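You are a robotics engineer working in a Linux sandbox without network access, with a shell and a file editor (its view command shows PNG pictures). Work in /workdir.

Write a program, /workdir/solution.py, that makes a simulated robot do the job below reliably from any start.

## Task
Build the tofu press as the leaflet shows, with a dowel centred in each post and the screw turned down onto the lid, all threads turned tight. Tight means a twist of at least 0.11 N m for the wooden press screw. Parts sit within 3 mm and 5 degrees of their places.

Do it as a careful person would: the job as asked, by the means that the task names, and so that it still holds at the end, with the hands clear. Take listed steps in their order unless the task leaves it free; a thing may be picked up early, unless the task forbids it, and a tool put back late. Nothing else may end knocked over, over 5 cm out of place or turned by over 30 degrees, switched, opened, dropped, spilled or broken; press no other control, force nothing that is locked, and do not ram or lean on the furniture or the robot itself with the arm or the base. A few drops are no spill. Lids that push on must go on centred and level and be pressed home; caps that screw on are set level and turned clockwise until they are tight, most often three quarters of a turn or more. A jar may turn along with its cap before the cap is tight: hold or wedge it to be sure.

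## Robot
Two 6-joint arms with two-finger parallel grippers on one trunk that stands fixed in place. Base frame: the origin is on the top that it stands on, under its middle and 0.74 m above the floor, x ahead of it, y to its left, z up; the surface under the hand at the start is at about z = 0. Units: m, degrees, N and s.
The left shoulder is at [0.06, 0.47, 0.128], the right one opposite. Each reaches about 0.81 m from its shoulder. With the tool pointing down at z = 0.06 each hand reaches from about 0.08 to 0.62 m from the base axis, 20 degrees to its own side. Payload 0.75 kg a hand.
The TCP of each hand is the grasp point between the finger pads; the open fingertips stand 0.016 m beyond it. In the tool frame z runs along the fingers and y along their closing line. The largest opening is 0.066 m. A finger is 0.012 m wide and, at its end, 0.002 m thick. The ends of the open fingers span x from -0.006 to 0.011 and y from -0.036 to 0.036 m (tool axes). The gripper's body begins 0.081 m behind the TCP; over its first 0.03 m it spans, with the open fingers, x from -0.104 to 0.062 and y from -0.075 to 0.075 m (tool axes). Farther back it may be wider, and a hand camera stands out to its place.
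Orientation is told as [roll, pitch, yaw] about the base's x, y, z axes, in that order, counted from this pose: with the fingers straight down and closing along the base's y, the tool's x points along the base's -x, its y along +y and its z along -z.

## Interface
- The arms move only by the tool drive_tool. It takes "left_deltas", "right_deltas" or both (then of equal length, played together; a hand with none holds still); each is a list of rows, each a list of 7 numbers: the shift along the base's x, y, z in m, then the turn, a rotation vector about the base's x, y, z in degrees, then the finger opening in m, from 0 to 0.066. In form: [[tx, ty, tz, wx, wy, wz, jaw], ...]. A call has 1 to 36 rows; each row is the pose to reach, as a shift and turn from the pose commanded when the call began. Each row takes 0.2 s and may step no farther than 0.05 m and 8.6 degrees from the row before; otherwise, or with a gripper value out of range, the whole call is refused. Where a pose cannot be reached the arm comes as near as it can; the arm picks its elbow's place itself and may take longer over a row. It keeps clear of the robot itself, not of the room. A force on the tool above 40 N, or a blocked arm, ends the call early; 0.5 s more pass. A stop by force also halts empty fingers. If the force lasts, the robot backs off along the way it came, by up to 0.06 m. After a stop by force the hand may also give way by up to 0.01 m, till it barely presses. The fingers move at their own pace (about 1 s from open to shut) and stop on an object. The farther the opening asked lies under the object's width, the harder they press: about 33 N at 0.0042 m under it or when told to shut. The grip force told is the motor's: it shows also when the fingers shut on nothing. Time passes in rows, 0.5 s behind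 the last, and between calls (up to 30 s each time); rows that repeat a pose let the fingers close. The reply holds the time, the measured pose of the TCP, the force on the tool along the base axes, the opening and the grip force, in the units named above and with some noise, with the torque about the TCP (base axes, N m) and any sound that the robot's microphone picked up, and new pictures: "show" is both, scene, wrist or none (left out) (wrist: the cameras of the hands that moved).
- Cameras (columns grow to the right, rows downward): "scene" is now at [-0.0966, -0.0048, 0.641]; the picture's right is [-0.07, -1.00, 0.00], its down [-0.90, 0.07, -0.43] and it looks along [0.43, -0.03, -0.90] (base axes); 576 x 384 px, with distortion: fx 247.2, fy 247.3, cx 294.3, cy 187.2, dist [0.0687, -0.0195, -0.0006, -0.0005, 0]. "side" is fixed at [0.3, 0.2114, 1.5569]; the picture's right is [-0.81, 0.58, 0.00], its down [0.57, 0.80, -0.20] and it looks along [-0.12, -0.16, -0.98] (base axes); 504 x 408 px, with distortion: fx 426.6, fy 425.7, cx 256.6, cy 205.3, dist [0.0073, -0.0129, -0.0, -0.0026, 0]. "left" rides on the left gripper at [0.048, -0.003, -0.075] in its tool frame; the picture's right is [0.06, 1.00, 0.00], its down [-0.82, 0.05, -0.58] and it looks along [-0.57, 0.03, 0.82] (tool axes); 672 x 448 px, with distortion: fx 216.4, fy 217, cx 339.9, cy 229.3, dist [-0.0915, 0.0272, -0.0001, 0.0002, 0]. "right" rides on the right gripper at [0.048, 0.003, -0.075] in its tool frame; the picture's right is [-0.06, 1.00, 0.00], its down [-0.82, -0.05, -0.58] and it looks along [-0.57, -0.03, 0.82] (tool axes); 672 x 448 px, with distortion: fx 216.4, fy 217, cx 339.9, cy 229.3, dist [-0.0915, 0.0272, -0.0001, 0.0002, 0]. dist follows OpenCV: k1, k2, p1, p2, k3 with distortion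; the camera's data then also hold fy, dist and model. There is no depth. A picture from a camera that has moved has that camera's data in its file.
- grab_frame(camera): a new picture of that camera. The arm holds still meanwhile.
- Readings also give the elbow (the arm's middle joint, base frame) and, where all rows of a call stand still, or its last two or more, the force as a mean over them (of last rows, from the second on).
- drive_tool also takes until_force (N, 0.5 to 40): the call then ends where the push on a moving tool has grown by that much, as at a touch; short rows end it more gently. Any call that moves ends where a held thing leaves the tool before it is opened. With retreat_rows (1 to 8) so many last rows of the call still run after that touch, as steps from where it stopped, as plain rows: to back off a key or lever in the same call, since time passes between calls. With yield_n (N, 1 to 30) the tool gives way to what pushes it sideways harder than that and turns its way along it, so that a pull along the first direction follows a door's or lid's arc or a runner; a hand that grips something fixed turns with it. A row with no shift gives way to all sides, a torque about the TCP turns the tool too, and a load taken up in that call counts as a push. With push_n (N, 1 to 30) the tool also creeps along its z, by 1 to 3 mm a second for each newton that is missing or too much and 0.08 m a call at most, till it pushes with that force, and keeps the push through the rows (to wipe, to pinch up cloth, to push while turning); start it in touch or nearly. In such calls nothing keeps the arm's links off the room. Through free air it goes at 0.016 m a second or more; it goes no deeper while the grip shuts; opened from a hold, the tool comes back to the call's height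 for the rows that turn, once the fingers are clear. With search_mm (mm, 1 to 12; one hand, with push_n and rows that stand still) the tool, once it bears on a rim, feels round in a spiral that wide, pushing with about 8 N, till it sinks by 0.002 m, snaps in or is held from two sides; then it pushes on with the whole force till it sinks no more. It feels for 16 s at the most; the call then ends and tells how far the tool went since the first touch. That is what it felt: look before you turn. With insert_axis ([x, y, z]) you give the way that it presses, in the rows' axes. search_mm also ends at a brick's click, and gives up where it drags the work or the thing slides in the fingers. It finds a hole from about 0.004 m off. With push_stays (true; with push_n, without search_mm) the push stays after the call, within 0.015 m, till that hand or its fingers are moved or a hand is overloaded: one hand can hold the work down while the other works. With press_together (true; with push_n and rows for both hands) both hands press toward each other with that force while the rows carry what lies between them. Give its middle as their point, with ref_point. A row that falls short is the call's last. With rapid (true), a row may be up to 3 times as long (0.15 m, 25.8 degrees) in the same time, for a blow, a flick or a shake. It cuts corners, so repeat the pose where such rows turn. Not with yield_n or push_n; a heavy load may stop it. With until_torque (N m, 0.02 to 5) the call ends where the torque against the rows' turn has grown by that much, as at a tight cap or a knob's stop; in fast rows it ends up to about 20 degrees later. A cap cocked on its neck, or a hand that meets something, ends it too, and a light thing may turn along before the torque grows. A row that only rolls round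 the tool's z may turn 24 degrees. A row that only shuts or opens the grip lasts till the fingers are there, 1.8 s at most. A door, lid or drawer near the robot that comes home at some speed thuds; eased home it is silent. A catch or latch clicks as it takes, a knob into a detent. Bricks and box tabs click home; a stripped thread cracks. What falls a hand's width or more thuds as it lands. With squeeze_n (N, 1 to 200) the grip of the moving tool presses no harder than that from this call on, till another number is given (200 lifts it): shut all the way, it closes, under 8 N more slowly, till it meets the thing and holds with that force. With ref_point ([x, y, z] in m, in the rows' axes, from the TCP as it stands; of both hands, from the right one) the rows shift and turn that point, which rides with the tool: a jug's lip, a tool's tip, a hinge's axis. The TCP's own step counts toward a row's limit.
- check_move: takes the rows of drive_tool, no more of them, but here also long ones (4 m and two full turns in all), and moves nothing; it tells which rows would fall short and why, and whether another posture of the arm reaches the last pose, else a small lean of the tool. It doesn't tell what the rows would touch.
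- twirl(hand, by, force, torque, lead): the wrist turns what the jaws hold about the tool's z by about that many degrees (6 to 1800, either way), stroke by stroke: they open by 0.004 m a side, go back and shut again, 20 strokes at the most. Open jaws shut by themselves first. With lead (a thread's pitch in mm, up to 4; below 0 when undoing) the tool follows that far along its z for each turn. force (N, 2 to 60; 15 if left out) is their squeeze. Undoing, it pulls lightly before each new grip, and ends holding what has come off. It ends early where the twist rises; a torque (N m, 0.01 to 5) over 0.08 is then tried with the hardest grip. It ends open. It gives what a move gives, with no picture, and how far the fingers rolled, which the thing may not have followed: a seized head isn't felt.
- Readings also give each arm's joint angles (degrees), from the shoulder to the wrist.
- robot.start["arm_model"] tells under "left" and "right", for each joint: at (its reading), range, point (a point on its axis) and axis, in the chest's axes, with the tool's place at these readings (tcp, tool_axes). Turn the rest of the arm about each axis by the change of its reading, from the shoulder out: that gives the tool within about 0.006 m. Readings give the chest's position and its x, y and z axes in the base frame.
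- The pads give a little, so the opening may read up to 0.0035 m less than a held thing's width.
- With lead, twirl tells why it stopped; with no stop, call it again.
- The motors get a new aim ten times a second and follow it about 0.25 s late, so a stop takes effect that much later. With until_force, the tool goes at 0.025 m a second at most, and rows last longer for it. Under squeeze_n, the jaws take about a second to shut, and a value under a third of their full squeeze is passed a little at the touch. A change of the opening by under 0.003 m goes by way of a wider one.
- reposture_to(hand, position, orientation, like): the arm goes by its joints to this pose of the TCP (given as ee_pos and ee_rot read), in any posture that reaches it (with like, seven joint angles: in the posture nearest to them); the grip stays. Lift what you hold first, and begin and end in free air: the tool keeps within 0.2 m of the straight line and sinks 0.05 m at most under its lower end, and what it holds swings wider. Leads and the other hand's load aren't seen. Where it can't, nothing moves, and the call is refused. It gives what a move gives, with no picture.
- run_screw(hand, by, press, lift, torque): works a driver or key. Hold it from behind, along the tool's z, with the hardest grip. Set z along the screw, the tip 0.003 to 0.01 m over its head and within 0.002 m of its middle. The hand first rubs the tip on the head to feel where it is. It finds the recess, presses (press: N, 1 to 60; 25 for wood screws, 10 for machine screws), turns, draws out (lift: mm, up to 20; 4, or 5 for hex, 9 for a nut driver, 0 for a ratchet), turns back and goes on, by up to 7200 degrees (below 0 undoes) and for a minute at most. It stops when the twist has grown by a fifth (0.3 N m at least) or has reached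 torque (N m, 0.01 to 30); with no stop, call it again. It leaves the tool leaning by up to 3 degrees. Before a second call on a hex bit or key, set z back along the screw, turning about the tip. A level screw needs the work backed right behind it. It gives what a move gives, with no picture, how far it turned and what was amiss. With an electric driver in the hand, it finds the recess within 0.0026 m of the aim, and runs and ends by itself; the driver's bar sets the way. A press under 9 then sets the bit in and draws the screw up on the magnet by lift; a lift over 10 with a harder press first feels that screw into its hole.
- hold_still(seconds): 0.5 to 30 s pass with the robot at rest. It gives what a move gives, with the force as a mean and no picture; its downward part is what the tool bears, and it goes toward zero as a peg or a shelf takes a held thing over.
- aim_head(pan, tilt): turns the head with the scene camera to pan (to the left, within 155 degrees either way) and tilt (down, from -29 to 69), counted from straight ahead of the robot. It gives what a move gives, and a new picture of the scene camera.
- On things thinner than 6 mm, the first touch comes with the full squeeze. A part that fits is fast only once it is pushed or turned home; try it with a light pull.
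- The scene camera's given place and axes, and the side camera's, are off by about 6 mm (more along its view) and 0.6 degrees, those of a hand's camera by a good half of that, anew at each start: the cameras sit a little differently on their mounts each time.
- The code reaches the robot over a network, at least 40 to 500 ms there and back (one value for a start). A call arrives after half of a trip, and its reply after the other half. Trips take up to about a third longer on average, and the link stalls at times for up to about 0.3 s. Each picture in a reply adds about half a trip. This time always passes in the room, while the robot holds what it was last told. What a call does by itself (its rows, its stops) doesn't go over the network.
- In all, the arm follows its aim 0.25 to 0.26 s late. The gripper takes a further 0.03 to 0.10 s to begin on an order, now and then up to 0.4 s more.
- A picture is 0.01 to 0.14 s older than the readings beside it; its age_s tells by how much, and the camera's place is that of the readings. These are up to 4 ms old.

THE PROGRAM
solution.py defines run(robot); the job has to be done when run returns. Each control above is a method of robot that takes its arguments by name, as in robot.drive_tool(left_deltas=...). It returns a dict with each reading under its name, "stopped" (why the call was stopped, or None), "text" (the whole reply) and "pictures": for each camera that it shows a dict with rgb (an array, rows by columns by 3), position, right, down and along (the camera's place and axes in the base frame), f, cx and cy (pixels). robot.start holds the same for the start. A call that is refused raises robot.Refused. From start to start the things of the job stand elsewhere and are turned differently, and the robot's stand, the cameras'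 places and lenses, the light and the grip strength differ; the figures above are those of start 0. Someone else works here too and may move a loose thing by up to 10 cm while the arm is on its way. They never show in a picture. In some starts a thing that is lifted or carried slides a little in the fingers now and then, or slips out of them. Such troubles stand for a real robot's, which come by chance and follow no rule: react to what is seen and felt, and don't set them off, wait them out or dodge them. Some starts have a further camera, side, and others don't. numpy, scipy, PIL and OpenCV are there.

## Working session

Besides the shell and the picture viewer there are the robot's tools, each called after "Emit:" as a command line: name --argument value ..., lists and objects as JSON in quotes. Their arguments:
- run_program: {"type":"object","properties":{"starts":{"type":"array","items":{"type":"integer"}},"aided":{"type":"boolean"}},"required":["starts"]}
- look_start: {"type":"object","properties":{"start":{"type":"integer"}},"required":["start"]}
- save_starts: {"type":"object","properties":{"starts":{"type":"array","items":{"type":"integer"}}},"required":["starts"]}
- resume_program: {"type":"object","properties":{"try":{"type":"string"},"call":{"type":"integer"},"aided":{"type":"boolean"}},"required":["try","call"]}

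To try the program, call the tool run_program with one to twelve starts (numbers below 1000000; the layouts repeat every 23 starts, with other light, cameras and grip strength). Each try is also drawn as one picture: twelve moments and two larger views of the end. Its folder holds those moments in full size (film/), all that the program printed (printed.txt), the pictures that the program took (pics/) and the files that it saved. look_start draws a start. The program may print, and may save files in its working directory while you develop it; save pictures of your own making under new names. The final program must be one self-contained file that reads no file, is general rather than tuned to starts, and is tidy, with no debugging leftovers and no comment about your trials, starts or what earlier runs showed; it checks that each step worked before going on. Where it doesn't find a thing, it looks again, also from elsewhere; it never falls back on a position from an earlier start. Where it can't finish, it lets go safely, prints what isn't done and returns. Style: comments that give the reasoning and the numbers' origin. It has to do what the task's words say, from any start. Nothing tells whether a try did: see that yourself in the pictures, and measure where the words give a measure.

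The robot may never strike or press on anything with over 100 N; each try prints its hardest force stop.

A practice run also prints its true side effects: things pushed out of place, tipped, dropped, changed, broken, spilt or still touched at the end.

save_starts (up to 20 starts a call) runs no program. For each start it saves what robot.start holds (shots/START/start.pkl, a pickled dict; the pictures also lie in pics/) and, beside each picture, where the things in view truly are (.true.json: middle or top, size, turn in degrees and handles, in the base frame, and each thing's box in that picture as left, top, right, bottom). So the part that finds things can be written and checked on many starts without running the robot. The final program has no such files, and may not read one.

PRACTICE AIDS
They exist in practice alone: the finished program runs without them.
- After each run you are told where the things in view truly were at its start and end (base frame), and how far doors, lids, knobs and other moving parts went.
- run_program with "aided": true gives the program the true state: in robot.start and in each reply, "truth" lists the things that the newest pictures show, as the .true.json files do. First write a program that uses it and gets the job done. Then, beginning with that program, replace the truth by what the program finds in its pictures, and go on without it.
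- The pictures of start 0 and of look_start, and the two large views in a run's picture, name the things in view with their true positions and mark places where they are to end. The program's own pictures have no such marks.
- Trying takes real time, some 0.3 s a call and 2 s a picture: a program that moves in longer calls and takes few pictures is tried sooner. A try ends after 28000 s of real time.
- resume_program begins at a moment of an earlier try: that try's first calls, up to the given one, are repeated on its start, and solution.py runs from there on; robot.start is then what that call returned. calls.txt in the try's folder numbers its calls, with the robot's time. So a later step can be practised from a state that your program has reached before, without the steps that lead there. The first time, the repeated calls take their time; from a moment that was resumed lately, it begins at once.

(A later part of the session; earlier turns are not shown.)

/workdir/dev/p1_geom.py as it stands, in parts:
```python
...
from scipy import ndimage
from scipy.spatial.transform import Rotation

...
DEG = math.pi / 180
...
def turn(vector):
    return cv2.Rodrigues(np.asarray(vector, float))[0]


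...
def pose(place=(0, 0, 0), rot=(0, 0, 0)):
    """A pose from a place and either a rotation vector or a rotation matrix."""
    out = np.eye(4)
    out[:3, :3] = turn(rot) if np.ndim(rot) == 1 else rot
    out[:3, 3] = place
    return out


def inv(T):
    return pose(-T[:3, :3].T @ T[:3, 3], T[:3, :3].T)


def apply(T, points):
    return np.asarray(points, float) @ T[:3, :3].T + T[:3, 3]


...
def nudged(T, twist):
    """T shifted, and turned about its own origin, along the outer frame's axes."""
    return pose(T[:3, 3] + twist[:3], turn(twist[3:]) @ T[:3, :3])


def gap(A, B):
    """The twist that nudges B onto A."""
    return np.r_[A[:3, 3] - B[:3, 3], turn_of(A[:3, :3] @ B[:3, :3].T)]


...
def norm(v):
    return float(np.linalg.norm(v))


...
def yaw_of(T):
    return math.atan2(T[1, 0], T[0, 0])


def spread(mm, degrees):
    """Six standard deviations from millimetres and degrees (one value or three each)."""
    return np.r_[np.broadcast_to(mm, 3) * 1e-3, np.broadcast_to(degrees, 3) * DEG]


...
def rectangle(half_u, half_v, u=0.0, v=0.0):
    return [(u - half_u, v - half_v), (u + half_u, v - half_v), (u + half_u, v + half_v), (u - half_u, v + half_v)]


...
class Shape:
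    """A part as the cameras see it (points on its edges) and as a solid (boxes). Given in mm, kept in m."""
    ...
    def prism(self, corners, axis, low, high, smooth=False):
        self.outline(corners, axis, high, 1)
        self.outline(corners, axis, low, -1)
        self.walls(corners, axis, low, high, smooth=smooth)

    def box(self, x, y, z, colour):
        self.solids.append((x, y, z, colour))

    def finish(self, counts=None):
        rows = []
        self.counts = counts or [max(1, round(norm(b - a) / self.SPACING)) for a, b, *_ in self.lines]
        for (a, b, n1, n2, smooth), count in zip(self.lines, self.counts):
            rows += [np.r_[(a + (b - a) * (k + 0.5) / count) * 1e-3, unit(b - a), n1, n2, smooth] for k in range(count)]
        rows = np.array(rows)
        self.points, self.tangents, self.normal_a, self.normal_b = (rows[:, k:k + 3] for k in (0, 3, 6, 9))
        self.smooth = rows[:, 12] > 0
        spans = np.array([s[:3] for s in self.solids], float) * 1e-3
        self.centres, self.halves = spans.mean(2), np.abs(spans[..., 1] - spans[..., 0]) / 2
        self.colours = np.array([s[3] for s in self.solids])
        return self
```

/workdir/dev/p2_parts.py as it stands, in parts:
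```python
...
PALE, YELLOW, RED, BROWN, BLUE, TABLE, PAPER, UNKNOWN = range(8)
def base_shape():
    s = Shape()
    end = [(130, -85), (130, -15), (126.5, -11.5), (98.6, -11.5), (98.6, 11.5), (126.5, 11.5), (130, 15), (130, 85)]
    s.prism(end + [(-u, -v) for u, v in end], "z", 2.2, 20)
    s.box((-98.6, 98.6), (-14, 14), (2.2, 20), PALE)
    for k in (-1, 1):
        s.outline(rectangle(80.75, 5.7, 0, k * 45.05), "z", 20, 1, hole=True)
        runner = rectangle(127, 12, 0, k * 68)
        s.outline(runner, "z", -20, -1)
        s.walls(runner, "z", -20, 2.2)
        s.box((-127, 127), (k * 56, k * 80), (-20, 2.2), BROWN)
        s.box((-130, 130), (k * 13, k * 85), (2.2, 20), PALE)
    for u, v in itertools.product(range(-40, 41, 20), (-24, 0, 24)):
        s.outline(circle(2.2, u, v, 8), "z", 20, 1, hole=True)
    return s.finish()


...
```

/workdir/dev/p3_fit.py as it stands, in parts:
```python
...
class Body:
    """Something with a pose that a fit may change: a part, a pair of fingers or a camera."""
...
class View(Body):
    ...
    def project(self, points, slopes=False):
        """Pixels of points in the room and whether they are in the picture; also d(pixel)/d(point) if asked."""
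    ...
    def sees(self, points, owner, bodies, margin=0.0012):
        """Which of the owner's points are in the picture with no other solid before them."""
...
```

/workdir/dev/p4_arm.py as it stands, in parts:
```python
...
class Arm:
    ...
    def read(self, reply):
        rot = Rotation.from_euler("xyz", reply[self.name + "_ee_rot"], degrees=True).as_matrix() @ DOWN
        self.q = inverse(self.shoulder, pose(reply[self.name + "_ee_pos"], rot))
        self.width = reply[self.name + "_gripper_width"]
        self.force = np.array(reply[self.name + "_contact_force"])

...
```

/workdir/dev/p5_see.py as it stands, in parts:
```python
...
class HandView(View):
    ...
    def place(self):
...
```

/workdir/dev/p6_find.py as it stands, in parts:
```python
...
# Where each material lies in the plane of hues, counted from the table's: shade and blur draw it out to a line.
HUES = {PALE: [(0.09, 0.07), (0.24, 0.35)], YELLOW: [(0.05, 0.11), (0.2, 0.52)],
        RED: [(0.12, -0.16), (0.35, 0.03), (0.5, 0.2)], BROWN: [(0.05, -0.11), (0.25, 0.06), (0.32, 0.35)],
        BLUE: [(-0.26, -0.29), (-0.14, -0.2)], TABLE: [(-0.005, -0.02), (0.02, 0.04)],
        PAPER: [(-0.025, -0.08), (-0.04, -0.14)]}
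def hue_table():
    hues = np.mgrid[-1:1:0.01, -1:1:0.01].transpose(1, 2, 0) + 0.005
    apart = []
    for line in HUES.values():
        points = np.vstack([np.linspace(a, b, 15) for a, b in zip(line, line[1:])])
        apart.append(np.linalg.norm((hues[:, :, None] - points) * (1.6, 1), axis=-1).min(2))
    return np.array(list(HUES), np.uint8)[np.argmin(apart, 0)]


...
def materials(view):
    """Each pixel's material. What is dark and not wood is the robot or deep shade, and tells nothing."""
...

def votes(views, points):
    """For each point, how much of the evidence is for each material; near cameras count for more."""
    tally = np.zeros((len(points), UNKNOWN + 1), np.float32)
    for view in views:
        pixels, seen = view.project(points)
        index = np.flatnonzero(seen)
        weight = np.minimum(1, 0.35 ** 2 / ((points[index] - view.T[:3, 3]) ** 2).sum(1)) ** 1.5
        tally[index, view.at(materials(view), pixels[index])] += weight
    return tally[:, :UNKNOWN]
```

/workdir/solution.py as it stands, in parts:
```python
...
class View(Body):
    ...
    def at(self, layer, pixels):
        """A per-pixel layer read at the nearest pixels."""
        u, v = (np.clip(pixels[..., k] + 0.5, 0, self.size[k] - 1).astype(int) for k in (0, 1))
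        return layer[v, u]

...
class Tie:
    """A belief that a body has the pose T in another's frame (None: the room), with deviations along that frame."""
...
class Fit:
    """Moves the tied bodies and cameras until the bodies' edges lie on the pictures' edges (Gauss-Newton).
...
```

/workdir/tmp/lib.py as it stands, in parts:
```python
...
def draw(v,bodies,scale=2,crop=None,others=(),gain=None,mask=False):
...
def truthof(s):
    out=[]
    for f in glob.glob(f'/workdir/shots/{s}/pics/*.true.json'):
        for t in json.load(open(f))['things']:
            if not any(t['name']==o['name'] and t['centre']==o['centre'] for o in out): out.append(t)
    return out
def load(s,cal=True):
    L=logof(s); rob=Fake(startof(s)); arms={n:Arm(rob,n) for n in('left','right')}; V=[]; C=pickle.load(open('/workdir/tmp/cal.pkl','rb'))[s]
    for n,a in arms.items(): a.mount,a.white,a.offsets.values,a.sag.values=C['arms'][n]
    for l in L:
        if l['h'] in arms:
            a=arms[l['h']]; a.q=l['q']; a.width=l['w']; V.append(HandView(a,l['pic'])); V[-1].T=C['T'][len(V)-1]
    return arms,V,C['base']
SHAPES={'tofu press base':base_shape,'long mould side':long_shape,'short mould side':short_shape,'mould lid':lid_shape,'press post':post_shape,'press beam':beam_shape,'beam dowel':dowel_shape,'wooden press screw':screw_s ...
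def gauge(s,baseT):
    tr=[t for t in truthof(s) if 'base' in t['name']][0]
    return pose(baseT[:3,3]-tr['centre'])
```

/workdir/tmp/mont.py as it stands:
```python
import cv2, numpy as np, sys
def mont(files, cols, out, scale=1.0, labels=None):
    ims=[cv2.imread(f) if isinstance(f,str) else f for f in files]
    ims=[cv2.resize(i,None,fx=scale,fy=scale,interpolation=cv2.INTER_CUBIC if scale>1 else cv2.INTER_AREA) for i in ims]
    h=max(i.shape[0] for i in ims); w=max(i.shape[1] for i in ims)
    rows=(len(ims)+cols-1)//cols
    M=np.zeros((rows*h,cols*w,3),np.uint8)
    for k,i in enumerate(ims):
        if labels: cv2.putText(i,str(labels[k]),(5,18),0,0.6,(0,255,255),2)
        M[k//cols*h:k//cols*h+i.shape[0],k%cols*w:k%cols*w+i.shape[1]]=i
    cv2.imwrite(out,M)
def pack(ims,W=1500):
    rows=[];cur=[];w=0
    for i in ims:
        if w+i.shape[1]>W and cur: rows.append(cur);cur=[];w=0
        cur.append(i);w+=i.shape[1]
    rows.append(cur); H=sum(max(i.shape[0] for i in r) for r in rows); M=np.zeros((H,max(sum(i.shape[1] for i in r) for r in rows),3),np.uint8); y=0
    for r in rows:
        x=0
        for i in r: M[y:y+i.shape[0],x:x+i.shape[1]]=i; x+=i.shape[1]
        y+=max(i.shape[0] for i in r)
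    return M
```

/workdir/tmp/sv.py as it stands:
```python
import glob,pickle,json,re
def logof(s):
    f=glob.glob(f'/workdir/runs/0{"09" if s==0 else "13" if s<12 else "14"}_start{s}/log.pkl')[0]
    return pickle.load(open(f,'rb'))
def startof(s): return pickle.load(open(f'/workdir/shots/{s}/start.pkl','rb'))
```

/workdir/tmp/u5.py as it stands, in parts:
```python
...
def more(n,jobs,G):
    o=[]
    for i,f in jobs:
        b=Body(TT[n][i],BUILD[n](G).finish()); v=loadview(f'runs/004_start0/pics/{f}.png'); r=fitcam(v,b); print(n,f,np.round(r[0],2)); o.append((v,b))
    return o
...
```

View /workdir/tmp/a.png

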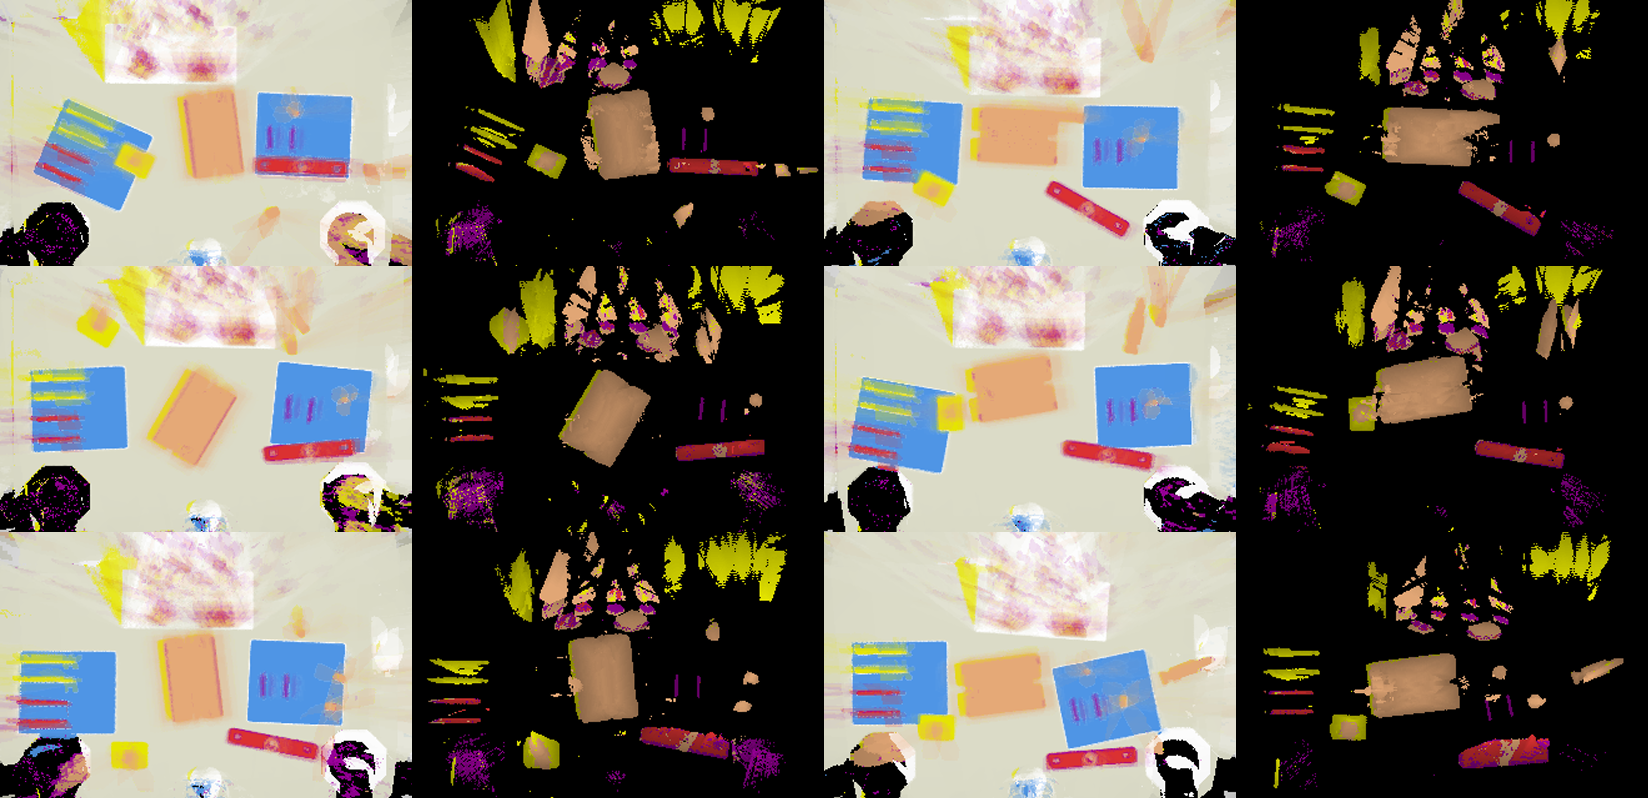

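```bash
cd /workdir; python3 - <<'E'
s=open('dev/p6_find.py').read()
s=s.replace("YELLOW: [(0.05, 0.11), (0.2, 0.52)]","YELLOW: [(0.07, 0.17), (0.2, 0.52)]").replace("TABLE: [(-0.005, -0.02), (0.02, 0.04)]","TABLE: [(-0.005, -0.02), (0.03, 0.08)]")
s=s[:s.index("def votes")]
s+='''def votes(views, points, give_up=np.inf):
    """For each point, how much of the evidence is for each material; near cameras count for more.

    A point with more than `give_up` of evidence against wood isn't looked at any further.
    """
    tally = np.zeros((len(points), UNKNOWN + 1), np.float32)
    index = np.arange(len(points))
    for view in views:
        pixels, seen = view.project(points[index])
        weight = np.minimum(1, 0.35 ** 2 / ((points[index[seen]] - view.T[:3, 3]) ** 2).sum(1)) ** 1.5
        tally[index[seen], view.at(materials(view), pixels[seen])] += weight
        index = index[tally[index, BLUE:UNKNOWN].sum(1) < give_up]
    return tally[:, :UNKNOWN]


def best_rectangle(evidence, grid, halves, yaws, rim=0.02):
    """Where on a map a rectangle has the most evidence inside it and the least on a rim around it."""
    cell = grid[1, 0, 0] - grid[0, 0, 0]
    reach = math.ceil((math.hypot(*halves) + rim) / cell)
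    u, v = np.mgrid[-reach:reach + 1, -reach:reach + 1] * cell
    found = []
    for yaw in yaws:
        c, s = math.cos(yaw), math.sin(yaw)
        beyond = np.maximum(np.abs(c * u + s * v) - halves[0], np.abs(c * v - s * u) - halves[1])
        kernel = (2 * np.clip(0.5 - beyond / cell, 0, 1) - (beyond < rim)).astype(np.float32)
        score = cv2.filter2D(evidence.astype(np.float32), -1, kernel, borderType=cv2.BORDER_CONSTANT) / np.abs(kernel).sum()
        found.append((score.max(), pose(grid.reshape(-1, 3)[score.argmax()], yaw * Z)))
    return sorted(found, key=lambda pair: -pair[0])


def table_grid(x, y, z, cell):
    return np.mgrid[x[0]:x[1]:cell, y[0]:y[1]:cell, z:z + 1e-6][..., 0].transpose(1, 2, 0)


def find_boards(views):
    """The two blue boards (300 x 260 mm, top at 10 mm), as poses of their middles."""
    grid = table_grid((0, 0.7), (-0.66, 0.66), 0.01, 0.003)
    tally = votes(views, grid.reshape(-1, 3))
    evidence = ((tally[:, BLUE] - tally[:, TABLE]) / (tally[:, BLUE] + tally[:, TABLE] + 0.3)).reshape(grid.shape[:2])
    boards = []
    for _ in range(2):
        score, T = best_rectangle(evidence, grid, (0.15, 0.13), np.arange(0, 180, 1.5) * DEG)[0]
        if score > 0.4:
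            boards.append(T)
            evidence[(np.abs(apply(inv(T), grid)[..., :2]) < (0.16, 0.14)).all(-1)] = -1
    return boards


def find_leaflet(views):
    """The middle of the leaflet's front edge (420 mm long), x pointing to its back; None where it isn't seen."""
    grid = table_grid((0.3, 0.8), (-0.5, 0.5), 0, 0.004)
    tally = votes(views, grid.reshape(-1, 3))
    bare = tally[:, TABLE] + tally[:, BLUE]
    evidence = ((tally[:, PAPER] - 2 * bare) / (tally[:, PAPER] + 2 * bare + 0.3)).reshape(grid.shape[:2])
    # Whatever lies behind the leaflet looks like paper too, so only a 100 mm strip along its front is matched.
    evidence[np.cumsum(evidence > 0.3, axis=0) * 0.004 > 0.1] = 0
    score, T = best_rectangle(evidence, grid, (0.05, 0.21), np.arange(-40, 40, 1.0) * DEG)[0]
    return T @ pose(-0.05 * X) if score > 0.3 else None


def depth_in(shape, points):
    """How far points in a part's frame lie outside its boxes; below zero they are inside."""
    beyond = np.abs(points[..., None, :] - shape.centres) - shape.halves
    return np.linalg.norm(np.maximum(beyond, 0), axis=-1) + np.minimum(beyond.max(-1), 0)


class Hull:
    """The space that looks like wood from every camera, by colour: roughly the parts, and a bit more."""

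    CELL = 0.005

    def __init__(self, views, low, high, taken):
        self.low = np.array(low)
        layers = []
        for z in np.arange(low[2], high[2], self.CELL):
            grid = table_grid((low[0], high[0]), (low[1], high[1]), z, self.CELL)
            tally = votes(views, grid.reshape(-1, 3), 1.2)
            total = tally.sum(1, keepdims=True)
            wood = tally[:, :BLUE].sum(1, keepdims=True) / (total + 0.08)
            layer = np.clip((wood - 0.55) / 0.3, 0, 1) * np.minimum(tally[:, :BLUE] / (0.5 * total + 1e-6), 1)
            layers.append(layer.reshape(*grid.shape[:2], BLUE))
        self.field = np.stack(layers, 2)
        for body in taken:
            self.clear(body)

    def clear(self, body):
        """Takes away what a known body explains."""
        index = np.argwhere(self.field.max(-1) > 0)
        inside = depth_in(body.shape, apply(inv(body.T), self.low + index * self.CELL)).min(-1) < 0.005
        self.field[tuple(index[inside].T)] = 0

    def guesses(self, shape, count):
        """Poses that put the part's inside on its own colours and its surroundings on none, best first."""
        chance = np.random.default_rng(0)
        size = np.abs(shape.points).max(0)
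        cloud = chance.uniform(-size - 0.012, size + 0.012, (20000, 3))
        depth = depth_in(shape, cloud)
        inner = np.flatnonzero(depth.min(1) < 0)[:70]
        outer = np.flatnonzero((depth.min(1) > 0.006) & (depth.min(1) < 0.012))[:90]
        points, colours = cloud[np.r_[inner, outer]], shape.colours[depth[np.r_[inner, outer]].argmin(1)]
        weights = np.r_[np.full(len(inner), 1 / len(inner)), np.full(len(outer), -0.6 / len(outer))]
        soft = np.pad(ndimage.gaussian_filter(self.field, (0.5, 0.5, 0.5, 0)), [(1, 1)] * 3 + [(0, 0)])

        def score(places, rots):
            index = np.rint((places[..., None, :] + points @ np.swapaxes(rots, -1, -2) - self.low) / self.CELL) + 1
            index = np.clip(index, 0, np.array(soft.shape[:3]) - 1).astype(int)
            lowest = places[..., 2] - (np.abs(rots[..., 2, :]) * size).sum(-1)
            return soft[index[..., 0], index[..., 1], index[..., 2], colours] @ weights + 20 * np.minimum(lowest + 0.004, 0)

        own = ndimage.maximum_filter(self.field[..., np.unique(shape.colours)].max(-1), 2)
        index = np.argwhere(own > 0.5)
        places = self.low + self.CELL * index[(index % 2 == 0).all(1)]
        rots = [turn(yaw * Z) @ turn(tip) for tip in shape.stances for yaw in np.arange(0, 180, 12) * DEG]
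        if not len(places):
            return []
        scores = np.array([score(places, rot) for rot in rots])
        seeds = []
        for r, p in zip(*np.unravel_index(np.argsort(-scores, axis=None)[:1500], scores.shape)):
            T = pose(places[p], rots[r])
            if len(seeds) < 3 * count and all(norm(T[:3, 3] - S[:3, 3]) > 0.03 or apart(shape, T, S) > 0.6 * size.min() + 0.01
                                              for S in seeds):
                seeds.append(T)
        found = []
        for T in seeds:
            for scale in (1, 1, 0.7, 0.7, 0.5, 0.3):
                twists = chance.normal(size=(150, 6)) * spread(5, 6) * scale
                scores = score(T[:3, 3] + twists[:, :3], Rotation.from_rotvec(twists[:, 3:]).as_matrix() @ T[:3, :3])
                T = nudged(T, twists[np.argsort(-scores)[:12]].mean(0))
            found.append((score(T[:3, 3], T[:3, :3]), T))
        found.sort(key=lambda pair: -pair[0])
        return [T for k, (value, T) in enumerate(found)
                if value > 0.1 and all(apart(shape, T, S) > 0.006 for _, S in found[:k])][:count]


def apart(shape, A, B):
    """How far apart two poses put a part: the mean distance from its edge points in one to the nearest in the other."""
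    points = shape.points[::max(1, len(shape.points) // 60)]
    return float(np.mean(shape.tree.query(apply(inv(B) @ A, points))[0]))


def colour_match(view, body, others):
    """Of a grid of points inside the part that the camera should see: how many show its colour, and how many there are."""
    shape = body.shape
    points = (shape.centres[:, None] + shape.halves[:, None] * np.mgrid[-0.7:0.8:0.7, -0.7:0.8:0.7, -0.7:0.8:0.7].reshape(3, -1).T)
    points = apply(body.T, points.reshape(-1, 3))
    seen = view.sees(points, None, others)
    shown = view.at(materials(view), view.project(points[seen])[0])
    return np.isin(shown, shape.colours).sum(), (shown != UNKNOWN).sum()


def best_views(views, place, count):
    """The nearest pictures that show a place."""
    clear = [view for view in views if view.sees(place[None], None, ())[0]]
    return sorted(clear, key=lambda view: norm(view.T[:3, 3] - place))[:count]


def try_pose(views, shape, T, others, deviations=spread(10, 8), reaches=(8, 4, 2)):
    """Fits a part from a guess. Returns how well edges and colours agree, from 0 to 1, and the fitted pose."""
    body, views = Body(T, shape), best_views(views, T[:3, 3], 5)
    near = [other for other in others if norm(other.T[:3, 3] - T[:3, 3]) < 0.3]
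    support, count = Fit(views, [body], [Tie(body, None, T, deviations)], near, reaches).support(body)
    right, seen = np.sum([colour_match(view, body, near) for view in views] + [(0, 1)], axis=0)
    sunk = apply(body.T, shape.points)[:, 2].min() < -0.005
    return support * count / (count + 10) * min(1, right / seen / 0.85) * (not sunk), body.T
'''
open('dev/p6_find.py','w').write(s)
s=open('dev/p1_geom.py').read()
s=s.replace("from scipy.spatial.transform","from scipy.spatial import cKDTree\nfrom scipy.spatial.transform")
s=s.replace('''    def finish(self, counts=None):
        rows = []
        self.counts = counts or [max(1, round(norm(b - a) / self.SPACING)) for a, b, *_ in self.lines]
        for (a, b, n1, n2, smooth), count in zip(self.lines, self.counts):
''','''    def finish(self, *stances):
        """Stances are the turns from upright, in degrees about x and y, in which the part can also lie."""
        self.stances = [np.array([*tip, 0]) * DEG for tip in ((0, 0),) + stances]
        rows = []
        for a, b, n1, n2, smooth in self.lines:
            count = max(1, round(norm(b - a) / self.SPACING))
''').replace('''        self.smooth = rows[:, 12] > 0
''','''        self.smooth, self.tree = rows[:, 12] > 0, cKDTree(self.points)
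''')
open('dev/p1_geom.py','w').write(s)
s=open('dev/p2_parts.py').read()
parts=s.split("return s.finish()")
ALL="(90, 0), (-90, 0), (0, 90), (0, -90), (180, 0)"
st=["","(90, 0), (-90, 0), (180, 0)","(90, 0), (-90, 0), (180, 0)",ALL,"(90, 0), (-90, 0), (0, 90), (0, -90)","(90, 0), (-90, 0), (180, 0)","","(80, 0), (-80, 0), (180, 0)",""]
s="".join(p+"return s.finish("+x+")" for p,x in zip(parts,st))+parts[-1]
open('dev/p2_parts.py','w').write(s)
E
cat > tmp/w9.py <<'E'
exec(open('/workdir/tmp/lib.py').read())
SH={k:f() for k,f in SHAPES.items()}
N={'long mould side':2,'short mould side':2,'mould lid':1,'press beam':1,'press post':2,'wooden press screw':1,'beam dowel':2}
for s in map(int,sys.argv[1:]):
    arms,V,bT=load(s); t=time.time(); G=gauge(s,bT); TR=truthof(s)
    B=find_boards(V); Lf=find_leaflet(V); o=[]
    for T in B:
        tr=min([x for x in TR if 'board' in x['name']],key=lambda x:norm(x['centre']-T[:3,3])); o+=[((inv(G)@T)[:2,3]-tr['centre'][:2])*1e3,round((yaw_of(T)/DEG-tr['yaw']+90)%180-90,1)]
    tr=[x for x in TR if 'leaflet' in x['name']]
    if tr and Lf is not None: o+=['leaf',((inv(G)@Lf@pose(X*.097))[:2,3]-tr[0]['centre'][:2])*1e3,round(yaw_of(Lf)/DEG-tr[0]['yaw']-90,1)]
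    print(s,*o,round(time.time()-t,1),end=' ')
    known=[Body(bT,SH['tofu press base'])]
    bl=Shape(); bl.prism(rectangle(1,1),'z',0,1); bl.box((0,300),(-210,210),(0,300),PAPER); bl.finish()
    ar=Shape(); ar.prism(rectangle(1,1),'z',0,1); ar.box((-200,70),(-70,70),(0,300),PAPER); ar.finish()
    H=Hull(V,(0,-0.64,0.002),(0.72,0.64,0.2),known+[Body(Lf,bl)]+[Body(pose([.06,k*.47,0]),ar) for k in(-1,1)]); print(round(time.time()-t,1))
    for name,n in N.items():
        sh=SH[name]; gs=H.guesses(sh,5*n); R=sorted([try_pose(V,sh,T,known) for T in gs],key=lambda r:-r[0]); got=[]; rest=[]
        for sc,T in R:
            if len(got)<n and all(norm(T[:3,3]-x[:3,3])>0.025 for _,x in got): got.append((sc,T))
            elif all(apart(sh,T,x)>0.002 for _,x in got): rest.append(sc)
        o=[]
        for sc,T in got:
            tr=min([x for x in TR if x['name']==name],key=lambda x:norm(x['centre']-(inv(G)@T)[:3,3])); e=norm(tr['centre']-(inv(G)@T)[:3,3])*1e3; tilt=math.acos(np.clip(T[2,2],-1,1))/DEG
            if 'dowel' in name: tilt=abs(math.asin(T[2,1]))/DEG
            dy=(yaw_of(T)/DEG-tr['yaw']+90)%180-90 if name not in('beam dowel','wooden press screw') else 0
            bad=e>12 or abs(tilt-tr['tilt'])>4 or (abs(dy)>4 and tr['tilt']<20)
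            o.append(f"{sc:.2f}"+(f" BAD e{e:.0f} tilt {tilt:.0f}/{tr['tilt']} dy {dy:.0f}" if bad else ''))
            known.append(Body(T,sh)); H.clear(known[-1])
        print('  ',name.split()[0 if 'side' in name else -1],*o,'MISSING'*(len(got)<n),f'({max(rest+[0]):.2f})',end='')
    print('  ',round(time.time()-t,1))
E
python3 tmp/w9.py 0 5 13 15 19 22
```

```text
0 [0.42 1.78] -1.0 [3.42 1.78] 0.0 leaf [9.41 0.6 ] 1.0 9.1 18.0
   long 0.85 0.60 BAD e2 tilt 179/0 dy 0  (0.64)   short 0.63 BAD e4 tilt 177/0 dy -0 0.60 BAD e2 tilt 178/0 dy 0  (0.50)   lid 0.86  (0.31)   beam 0.74 BAD e18 tilt 177/0 dy -1  (0.63)   post 0.77 0.39 BAD e3 tilt 3/0 dy 82  (0.38)   screw 0.85  (0.41)   dowel 0.88 BAD e2 tilt 1/10 dy 0 0.86 BAD e1 tilt 1/10 dy 0  (0.15)   95.6
5 [ 0.79 -0.18] -0.5 [ 0.79 -3.18] 1.0 9.5 Traceback (most recent call last):
  File "/workdir/tmp/w9.py", line 15, in <module>
    H=Hull(V,(0,-0.64,0.002),(0.72,0.64,0.2),known+[Body(Lf,bl)]+[Body(pose([.06,k*.47,0]),ar) for k in(-1,1)]); print(round(time.time()-t,1))
  File "p6_find", line 118, in __init__
  File "p6_find", line 123, in clear
  File "p1_geom", line 36, in inv
TypeError: 'NoneType' object is not subscriptable
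```

```bash
cd /workdir; python3 -m cProfile -s tottime tmp/w9.py 0 2>&1 | head -32 | cut -c1-170; nproc; uptime
```

```text
0 [0.42 1.78] -1.0 [3.42 1.78] 0.0 leaf [9.41 0.6 ] 1.0 9.5 17.1
   long 0.85 0.60 BAD e2 tilt 179/0 dy 0  (0.64)   short 0.63 BAD e4 tilt 177/0 dy -0 0.60 BAD e2 tilt 178/0 dy 0  (0.50)   lid 0.86  (0.31)   beam 0.74 BAD e18 tilt 177/
         3015696 function calls (2999603 primitive calls) in 93.294 seconds

   Ordered by: internal time

   ncalls  tottime  percall  cumtime  percall filename:lineno(function)
     1512   37.348    0.025   61.498    0.041 p6_find:138(score)
    40396   18.401    0.000   18.401    0.000 {method 'astype' of 'numpy.ndarray' objects}
      320    7.490    0.023    7.490    0.023 {filter2D}
    10938    5.978    0.001    5.978    0.001 _methods.py:98(_clip)
    68665    4.921    0.000    4.921    0.000 {method 'reduce' of 'numpy.ufunc' objects}
     7566    3.077    0.000    4.520    0.001 p3_fit:28(project)
       42    2.394    0.057    7.265    0.173 p6_find:35(votes)
        1    0.957    0.957    1.471    1.471 p6_find:12(hue_table)
    28681    0.847    0.000    1.314    0.000 _linalg.py:2623(norm)
       21    0.806    0.038    0.806    0.038 {built-in method scipy.ndimage._nd_image.correlate1d}
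       22    0.805    0.037    1.536    0.070 p6_find:95(depth_in)
    20102    0.671    0.000    0.704    0.000 shape_base.py:380(stack)
     6814    0.639    0.000    1.306    0.000 p6_find:169(apart)
        7    0.491    0.070   65.533    9.362 p6_find:126(guesses)
      825    0.426    0.001    2.234    0.003 p3_fit:84(__init__)
    14686    0.399    0.000    0.547    0.000 _index_tricks_impl.py:344(__getitem__)
     2929    0.368    0.000    0.531    0.000 p3_fit:68(blocked)
     3346    0.354    0.000    1.564    0.000 p3_fit:119(match)
     6244    0.222    0.000    0.709    0.000 numeric.py:1556(cross)
    15991    0.220    0.000    0.231    0.000 p1_geom:39(apply)
        7    0.203    0.029    0.204    0.029 _arraypad_impl.py:85(_pad_simple)
     4088    0.196    0.000    0.550    0.000 p3_fit:52(at)
       21    0.192    0.009    0.192    0.009 {built-in method scipy.ndimage._nd_image.min_or_max_filter1d}
     2761    0.192    0.000    0.192    0.000 {Rodrigues}
      660    0.180    0.000    3.225    0.005 p3_fit:166(step)
2
 19:39:02 up  1:59,  0 users,  load average: 1.24, 0.94, 0.68
```

```bash
cd /workdir; python3 - <<'E'
s=open('dev/p6_find.py').read()
a=s.index("        soft = np.pad("); b=s.index("        seeds = []")
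s=s[:a]+'''        soft = ndimage.gaussian_filter(self.field, (0.5, 0.5, 0.5, 0))
        strides = np.array(soft.strides[:3]) // soft.itemsize

        def score(places, rots):
            """Several places on the grid with one turn, or as many places as turns."""
            cells = (places - self.low) / self.CELL
            whole = np.rint(cells).astype(int)
            rest = (cells - whole)[..., None, :] if rots.ndim == 3 else 0
            steps = np.rint(points @ np.swapaxes(rots, -1, -2) / self.CELL + rest).astype(int) @ strides + colours
            reach = (np.abs(rots[..., 2, :]) * size).sum(-1)
            sunk = np.minimum(places[..., 2] - reach + 0.004, 0)
            return soft.take((whole @ strides)[..., None] + steps, mode="clip") @ weights + 20 * sunk

        index = np.argwhere(ndimage.maximum_filter(self.field[..., np.unique(shape.colours)].max(-1), 2) > 0.5)
        places = self.low + self.CELL * index[(index % 2 == 0).all(1)]
        if not len(places):
            return []
        rots = [turn(yaw * Z) @ turn(tip) for tip in shape.stances for yaw in np.arange(0, 180, 12) * DEG]
        scores = np.array([score(places, rot) for rot in rots])
'''+s[b:]
s=s.replace("np.full(len(outer), -0.6 / len(outer))]","np.full(len(outer), -0.6 / len(outer))].astype(np.float32)")
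s=s.replace('''                T = nudged(T, twists[np.argsort(-scores)[:12]].mean(0))
            found.append((score(T[:3, 3], T[:3, :3]), T))''','''                T = nudged(T, twists[np.argsort(-scores)[:12]].mean(0))
            found.append((scores.max(), T))''')
s=s.replace('''    found = []
    for yaw in yaws:
        c, s''','''
    def match(yaw):
        c, s''').replace('''        found.append((score.max(), pose(grid.reshape(-1, 3)[score.argmax()], yaw * Z)))
    return sorted(found, key=lambda pair: -pair[0])
''','''        return score.max(), yaw, score.argmax()

    rough = max(map(match, yaws))[1]
    score, yaw, index = max(map(match, rough + np.arange(-4, 5) * DEG))
    return score, pose(grid.reshape(-1, 3)[index], yaw * Z)
''').replace("np.arange(0, 180, 1.5) * DEG)[0]","np.arange(0, 180, 8) * DEG)").replace("np.arange(-40, 40, 1.0) * DEG)[0]","np.arange(-40, 41, 8) * DEG)").replace("0.01, 0.003)","0.01, 0.004)")
s=s.replace('''    hues = np.mgrid[-1:1:0.01, -1:1:0.01].transpose(1, 2, 0) + 0.005
    apart = []
    for line in HUES.values():
        points = np.vstack([np.linspace(a, b, 15) for a, b in zip(line, line[1:])])
        apart.append(np.linalg.norm((hues[:, :, None] - points) * (1.6, 1), axis=-1).min(2))
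    return np.array(list(HUES), np.uint8)[np.argmin(apart, 0)]''','''    hues = np.mgrid[-1:1:0.01, -1:1:0.01].transpose(1, 2, 0) + 0.005
    lines = [np.vstack([np.linspace(a, b, 20) for a, b in zip(line, line[1:])]) for line in HUES.values()]
    # The materials differ less in the first number than in the second.
    distances = [cKDTree(line * (1.6, 1)).query(hues * (1.6, 1))[0] for line in lines]
    return np.array(list(HUES), np.uint8)[np.argmin(distances, 0)]''')
s+='''

def settle_on(views, shape, guesses, others):
    """The best pose among the guesses and, since the parts look much alike when turned over, among its turns."""
    tried = [try_pose(views, shape, T, others) for T in guesses]
    best = max(tried, key=lambda pair: pair[0], default=(0, None))
    for _ in range(2 if best[0] > 0.2 else 0):
        T = best[1]
        turns = [math.pi * X, math.pi * Y] + [math.pi / 2 * Z] * (shape.size[2] > 0.4 * shape.size.max())
        rivals = [try_pose(views, shape, T @ pose(rot=rot), others) for rot in turns]
        best = max([best] + rivals, key=lambda pair: pair[0])
        if best[1] is T:
            break
    return best
'''
s=s.replace("        size = np.abs(shape.points).max(0)\n","        size = shape.size\n")
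open('dev/p6_find.py','w').write(s)
s=open('dev/p1_geom.py').read()
s=s.replace("self.smooth, self.tree = rows[:, 12] > 0, cKDTree(self.points)","self.smooth, self.tree, self.size = rows[:, 12] > 0, cKDTree(self.points), np.abs(self.points).max(0)")
open('dev/p1_geom.py','w').write(s)
E
cat > tmp/w9.py <<'E'
exec(open('/workdir/tmp/lib.py').read())
SH={k:f() for k,f in SHAPES.items()}
N={'long mould side':2,'short mould side':2,'mould lid':1,'press beam':1,'press post':2,'wooden press screw':1,'beam dowel':2}
for s in map(int,sys.argv[1:]):
    arms,V,bT=load(s); t=time.time(); G=gauge(s,bT); TR=truthof(s)
    B=find_boards(V); Lf=find_leaflet(V); o=[]
    for T in B:
        tr=min([x for x in TR if 'board' in x['name']],key=lambda x:norm(x['centre']-T[:3,3])); o+=[(((inv(G)@T)[:2,3]-tr['centre'][:2])*1e3).round(),round((yaw_of(T)/DEG-tr['yaw']+90)%180-90)]
    tr=[x for x in TR if 'leaflet' in x['name']]
    if tr and Lf is not None: o+=['leaf',(((inv(G)@Lf@pose(X*.097))[:2,3]-tr[0]['centre'][:2])*1e3).round(),round(yaw_of(Lf)/DEG-tr[0]['yaw']-90)]
    print(s,*o,'NOLEAF'*(Lf is None),end=' ')
    known=[Body(bT,SH['tofu press base'])]
    bl=Shape(); bl.prism(rectangle(1,1),'z',0,1); bl.box((0,300),(-210,210),(0,300),PAPER); bl.finish()
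    ar=Shape(); ar.prism(rectangle(1,1),'z',0,1); ar.box((-200,70),(-70,70),(0,300),PAPER); ar.finish()
    H=Hull(V,(0,-0.64,0.002),(0.72,0.64,0.2),known+[Body(Lf,bl)]*(Lf is not None)+[Body(pose([.06,k*.47,0]),ar) for k in(-1,1)]); print(round(time.time()-t,1),end='')
    for name,n in N.items():
      for i in range(n):
        sh=SH[name]; sc,T=settle_on(V,sh,H.guesses(sh,4),known)
        if T is None: print(' MISSING',name,end=''); continue
        tr=min([x for x in TR if x['name']==name],key=lambda x:norm(x['centre']-(inv(G)@T)[:3,3])); e=norm(tr['centre']-(inv(G)@T)[:3,3])*1e3; tilt=math.acos(np.clip(T[2,2],-1,1))/DEG
        if 'dowel' in name: tilt=abs(math.asin(T[2,1]))/DEG+10
        dy=(yaw_of(T)/DEG-tr['yaw']+90)%180-90 if name not in('beam dowel','wooden press screw') else 0
        bad=e>12 or abs(tilt-tr['tilt'])>4 or (abs(dy)>4 and tr['tilt']<20)
        print('',name.split()[0 if 'side' in name else -1]*(i==0),f"{sc:.2f}"+(f" BAD[e{e:.0f} tilt {tilt:.0f}/{tr['tilt']} dy {dy:.0f}]" if bad else ''),end='')
        known.append(Body(T,sh)); H.clear(known[-1])
    print('  ',round(time.time()-t,1),flush=True)
E
python3 tmp/w9.py 0 5 13 & python3 tmp/w9.py 15 19 22 > tmp/o2.txt; wait; cat tmp/o2.txt
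```

```text
0 [-2.  2.] 0 [1. 2.] 0 leaf [9. 1.] 1  12.815 [1. 1.] 0 [ 2. -1.] 0 NOLEAF 12.8Traceback (most recent call last):
  File "/workdir/tmp/w9.py", line 18, in <module>
    sh=SH[name]; sc,T=settle_on(V,sh,H.guesses(sh,4),known)
                      ~~~~~~~~~^^^^^^^^^^^^^^^^^^^^^^^^^^^^
  File "p6_find", line 213, in settle_on
TypeError: can't multiply sequence by non-int of type 'numpy.bool'
Traceback (most recent call last):
  File "/workdir/tmp/w9.py", line 18, in <module>
    sh=SH[name]; sc,T=settle_on(V,sh,H.guesses(sh,4),known)
                      ~~~~~~~~~^^^^^^^^^^^^^^^^^^^^^^^^^^^^
  File "p6_find", line 213, in settle_on
TypeError: can't multiply sequence by non-int of type 'numpy.bool'
```

```bash
cd /workdir; sed -i 's/\* (shape.size\[2\] > 0.4 \* shape.size.max())/* int(shape.size[2] > 0.6 * shape.size.max())/' dev/p6_find.py
cat > tmp/w10.py <<'E'
exec(open('/workdir/tmp/lib.py').read())
ims=[]
for s in (0,5,15,9,2,6,17,20):
    arms,V,bT=load(s); grid = table_grid((0.3, 0.8), (-0.5, 0.5), 0, 0.004); tally = votes(V, grid.reshape(-1, 3))
    bare = tally[:, TABLE] + tally[:, BLUE]
    e = ((tally[:, PAPER] - 2 * bare) / (tally[:, PAPER] + 2 * bare + 0.3)).reshape(grid.shape[:2]); ims.append(cv2.cvtColor(((e+1)*127).astype(np.uint8)[::-1,::-1].copy(),cv2.COLOR_GRAY2BGR))
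    e[np.cumsum(e > 0.3, axis=0) * 0.004 > 0.1] = 0
    print(s,best_rectangle(e, grid, (0.05, 0.21), np.arange(-40, 41, 8) * DEG)[0])
mont(ims,4,'tmp/a.png',1.5)
E
python3 tmp/w10.py
```

```text
0 0.44763753
5 0.18904193
15 0.19103737
9 0.47523552
2 0.17055866
6 0.0969966
17 0.41146734
20 0.48269323
```

View /workdir/tmp/a.png

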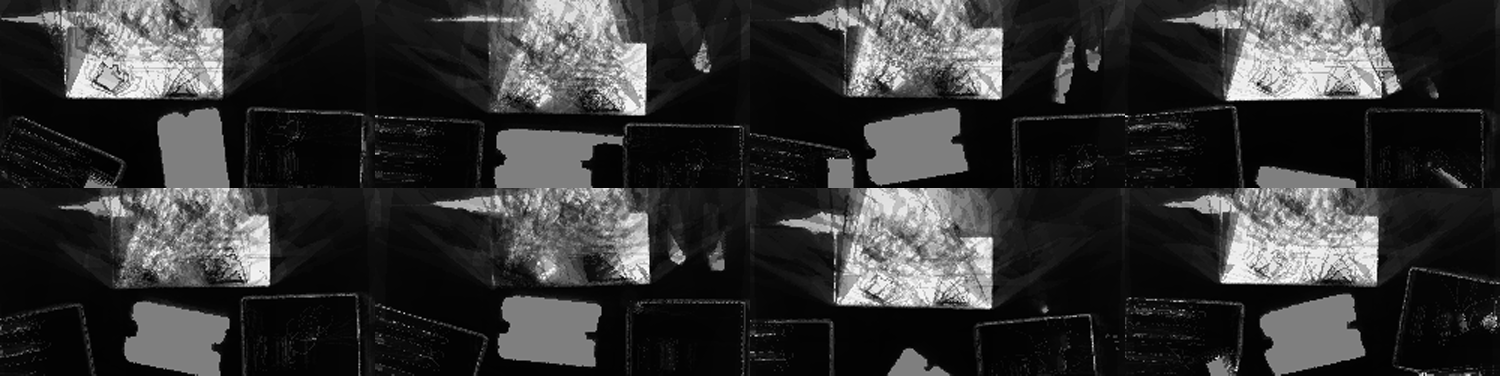

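```bash
cd /workdir; python3 - <<'E'
s=open('dev/p6_find.py').read()
a=s.index("    bare = tally[:, TABLE] + tally[:, BLUE]\n"); b=s.index("    # Whatever lies behind")
s=s[:a]+'''    # Shaded paper can have the table's hue, but bare table never has a fifth of its votes for paper.
    paper, total = tally[:, PAPER], tally[:, BLUE:].sum(1)
    evidence = np.clip((paper - 0.15 * total) / (0.15 * total + 0.05), -1, 1).reshape(grid.shape[:2])
'''+s[b:]
open('dev/p6_find.py','w').write(s)
E
cat > tmp/w10.py <<'E'
exec(open('/workdir/tmp/lib.py').read())
ims=[]
sh=Shape(); sh.prism(rectangle(148.5,210,148.5),'z',-.3,.3); sh.box((0,297),(-210,210),(-.3,.3),PAPER); sh.finish()
for s in range(23):
    arms,V,bT=load(s); G=gauge(s,bT); Lf=find_leaflet(V); tr=[x for x in truthof(s) if 'leaflet' in x['name']]
    if Lf is None: print(s,'none'); continue
    T=Lf@pose(rot=-Y*63*DEG); b=Body(T,sh); f=Fit(V,[b],[Tie(b,None,T,spread((15,15,1),(.1,5,2)))],reaches=(16,8,4,2))
    print(s,(((inv(G)@Lf@pose(X*.097))[:2,3]-tr[0]['centre'][:2])*1e3).round() if tr else '',round(yaw_of(Lf)/DEG-tr[0]['yaw']-90) if tr else '',(gap(b.T,T)/spread(1,1)).round(1),round(f.support(b)[0],2),end=' | ')
    if s in(5,6): ims+=[draw(V[k],[b],1) for k in(7,10,12)]
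mont(ims,3,'tmp/a.png',.8)
E
python3 tmp/w10.py &  python3 tmp/w9.py 0 5 13 15 19 22 > tmp/o2.txt; wait; echo; cat tmp/o2.txt
```

```text
0 [5. 5.] 1 [-4.  -2.6  7.   0.3  2.9 -1.4] 0.88 | 1 [4. 0.] 0 [-2.5 -0.2  6.4  0.2  2.7 -0.3] 0.94 | 2 [6. 3.] 0 [-4.4 -2.   5.9  0.   2.7  0.2] 0.92 | 3 [4. 1.] 0 [-2.7 -2.   7.6  0.2  2.6  0.4] 0.9 | 4 [2. 0.] 0 [-0.2 -0.   6.2  0.   2.5 -0.5] 0.94 | 5 [5. 1.] 0 [-2.9 -1.   5.9 -0.   2.3  0.2] 0.9 | 6 [  8. -27.] -1 [-4.6 19.1  1.8  0.  -0.6  1.3] 0.56 | 7 [6. 2.] 1 [-4.7  1.2  6.4 -0.   2.5  0. ] 0.91 | 8 [ 3. -2.] 0 [-2.8  1.1  6.5 -0.1  2.6 -0.4] 0.89 | 9   [5.8 5.4 2.4 0.  2.3 2.2] 0.43 | 10 [ 3. -1.] 0 [-2.2 -1.2  6.1  0.4  2.5  0.2] 0.88 | 11 [ 5. -5.] 0 [-3.   1.5  7.   0.1  3.  -0.5] 0.89 | 12 [5. 6.] 1 [-2.8 -3.5  6.9  0.   3.1 -1. ] 0.88 | 13 [ 6. 10.] 1 [-3.9 -6.7  6.7  0.   2.4 -0.2] 0.92 | 14   [-1.9 -9.6  7.4  0.4  2.6  0. ] 0.82 | 15 [7. 1.] 0 [-5.6 -2.6  6.  -0.   2.5  0.1] 0.9 | 16 [2. 9.] 0 [-1.9 -6.9  7.2  0.2  2.4 -0.1] 0.93 | 17 [2. 5.] 0 [-0.8 -3.7  6.7  0.2  2.8 -0.1] 0.86 | 18 [ 3. 14.] 0 [ -3.3 -12.5   6.9  -0.    3.7   0.2] 0.84 | 19 [3. 4.] 0 [-2.4 -3.2  6.1  0.2  2.9 -0.1] 0.91 | 20 [ 4. -0.] 0 [-2.4 -3.1  6.2  0.1  2.8 -0.1] 0.93 | 21 [ 4. -1.] -1 [-3.5 -2.8  6.9  0.1  2.3  1. ] 0.9 | 22 [5. 4.] 0 [-2.1 -2.8  6.4  0.2  3.1  0.9] 0.91 | 
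0 [-2.  2.] 0 [1. 2.] 0 leaf [5. 5.] 1  14.4 long 0.85  0.78 short 0.83  0.82 lid 0.86 beam 0.74 BAD[e18 tilt 177/0 dy -1] post 0.77  0.81 screw 0.85 dowel 0.88  0.86   34.4
5 [ 2. -0.] 0 [ 1. -3.] 1 leaf [5. 1.] 0  10.8 long 0.86  0.86 short 0.85  0.87 lid 0.86 beam 0.86 post 0.83  0.00 BAD[e174 tilt 89/62 dy -17] screw 0.86 dowel 0.92  0.87   26.5
13 [4. 3.] 0 [-3. -1.] 1 leaf [ 6. 10.] 1  12.2 long 0.71 BAD[e11 tilt 176/0 dy -0]  0.83 short 0.86  0.75 lid 0.87 beam 0.83 BAD[e12 tilt 173/8 dy 0] post 0.88  0.87 screw 0.87 dowel 0.89  0.89   31.1
15 [1. 1.] 0 [ 2. -1.] 0 leaf [7. 1.] 0  12.0 long 0.85  0.83 short 0.80  0.41 BAD[e811 tilt 174/0 dy 1] lid 0.90 beam 0.71 post 0.87  0.77 screw 0.81 dowel 0.91  0.83   30.0
19 [0. 2.] 0 [0. 1.] -1 leaf [3. 4.] 0  8.8 long 0.77  0.71 short 0.86  0.80 BAD[e13 tilt 1/0 dy -0] lid 0.89 beam 0.50 BAD[e8 tilt 95/0 dy -0] post 0.81  0.83 screw 0.85 dowel 0.89  0.89   24.6
22 [3. 1.] 1 [-4. -3.] 1 leaf [5. 4.] 0  8.9 long 0.83  0.83 short 0.87  0.73 lid 0.92 beam 0.73 post 0.92  0.43 BAD[e5 tilt 1/0 dy -16] screw 0.84 dowel 0.91  0.91   22.6
```

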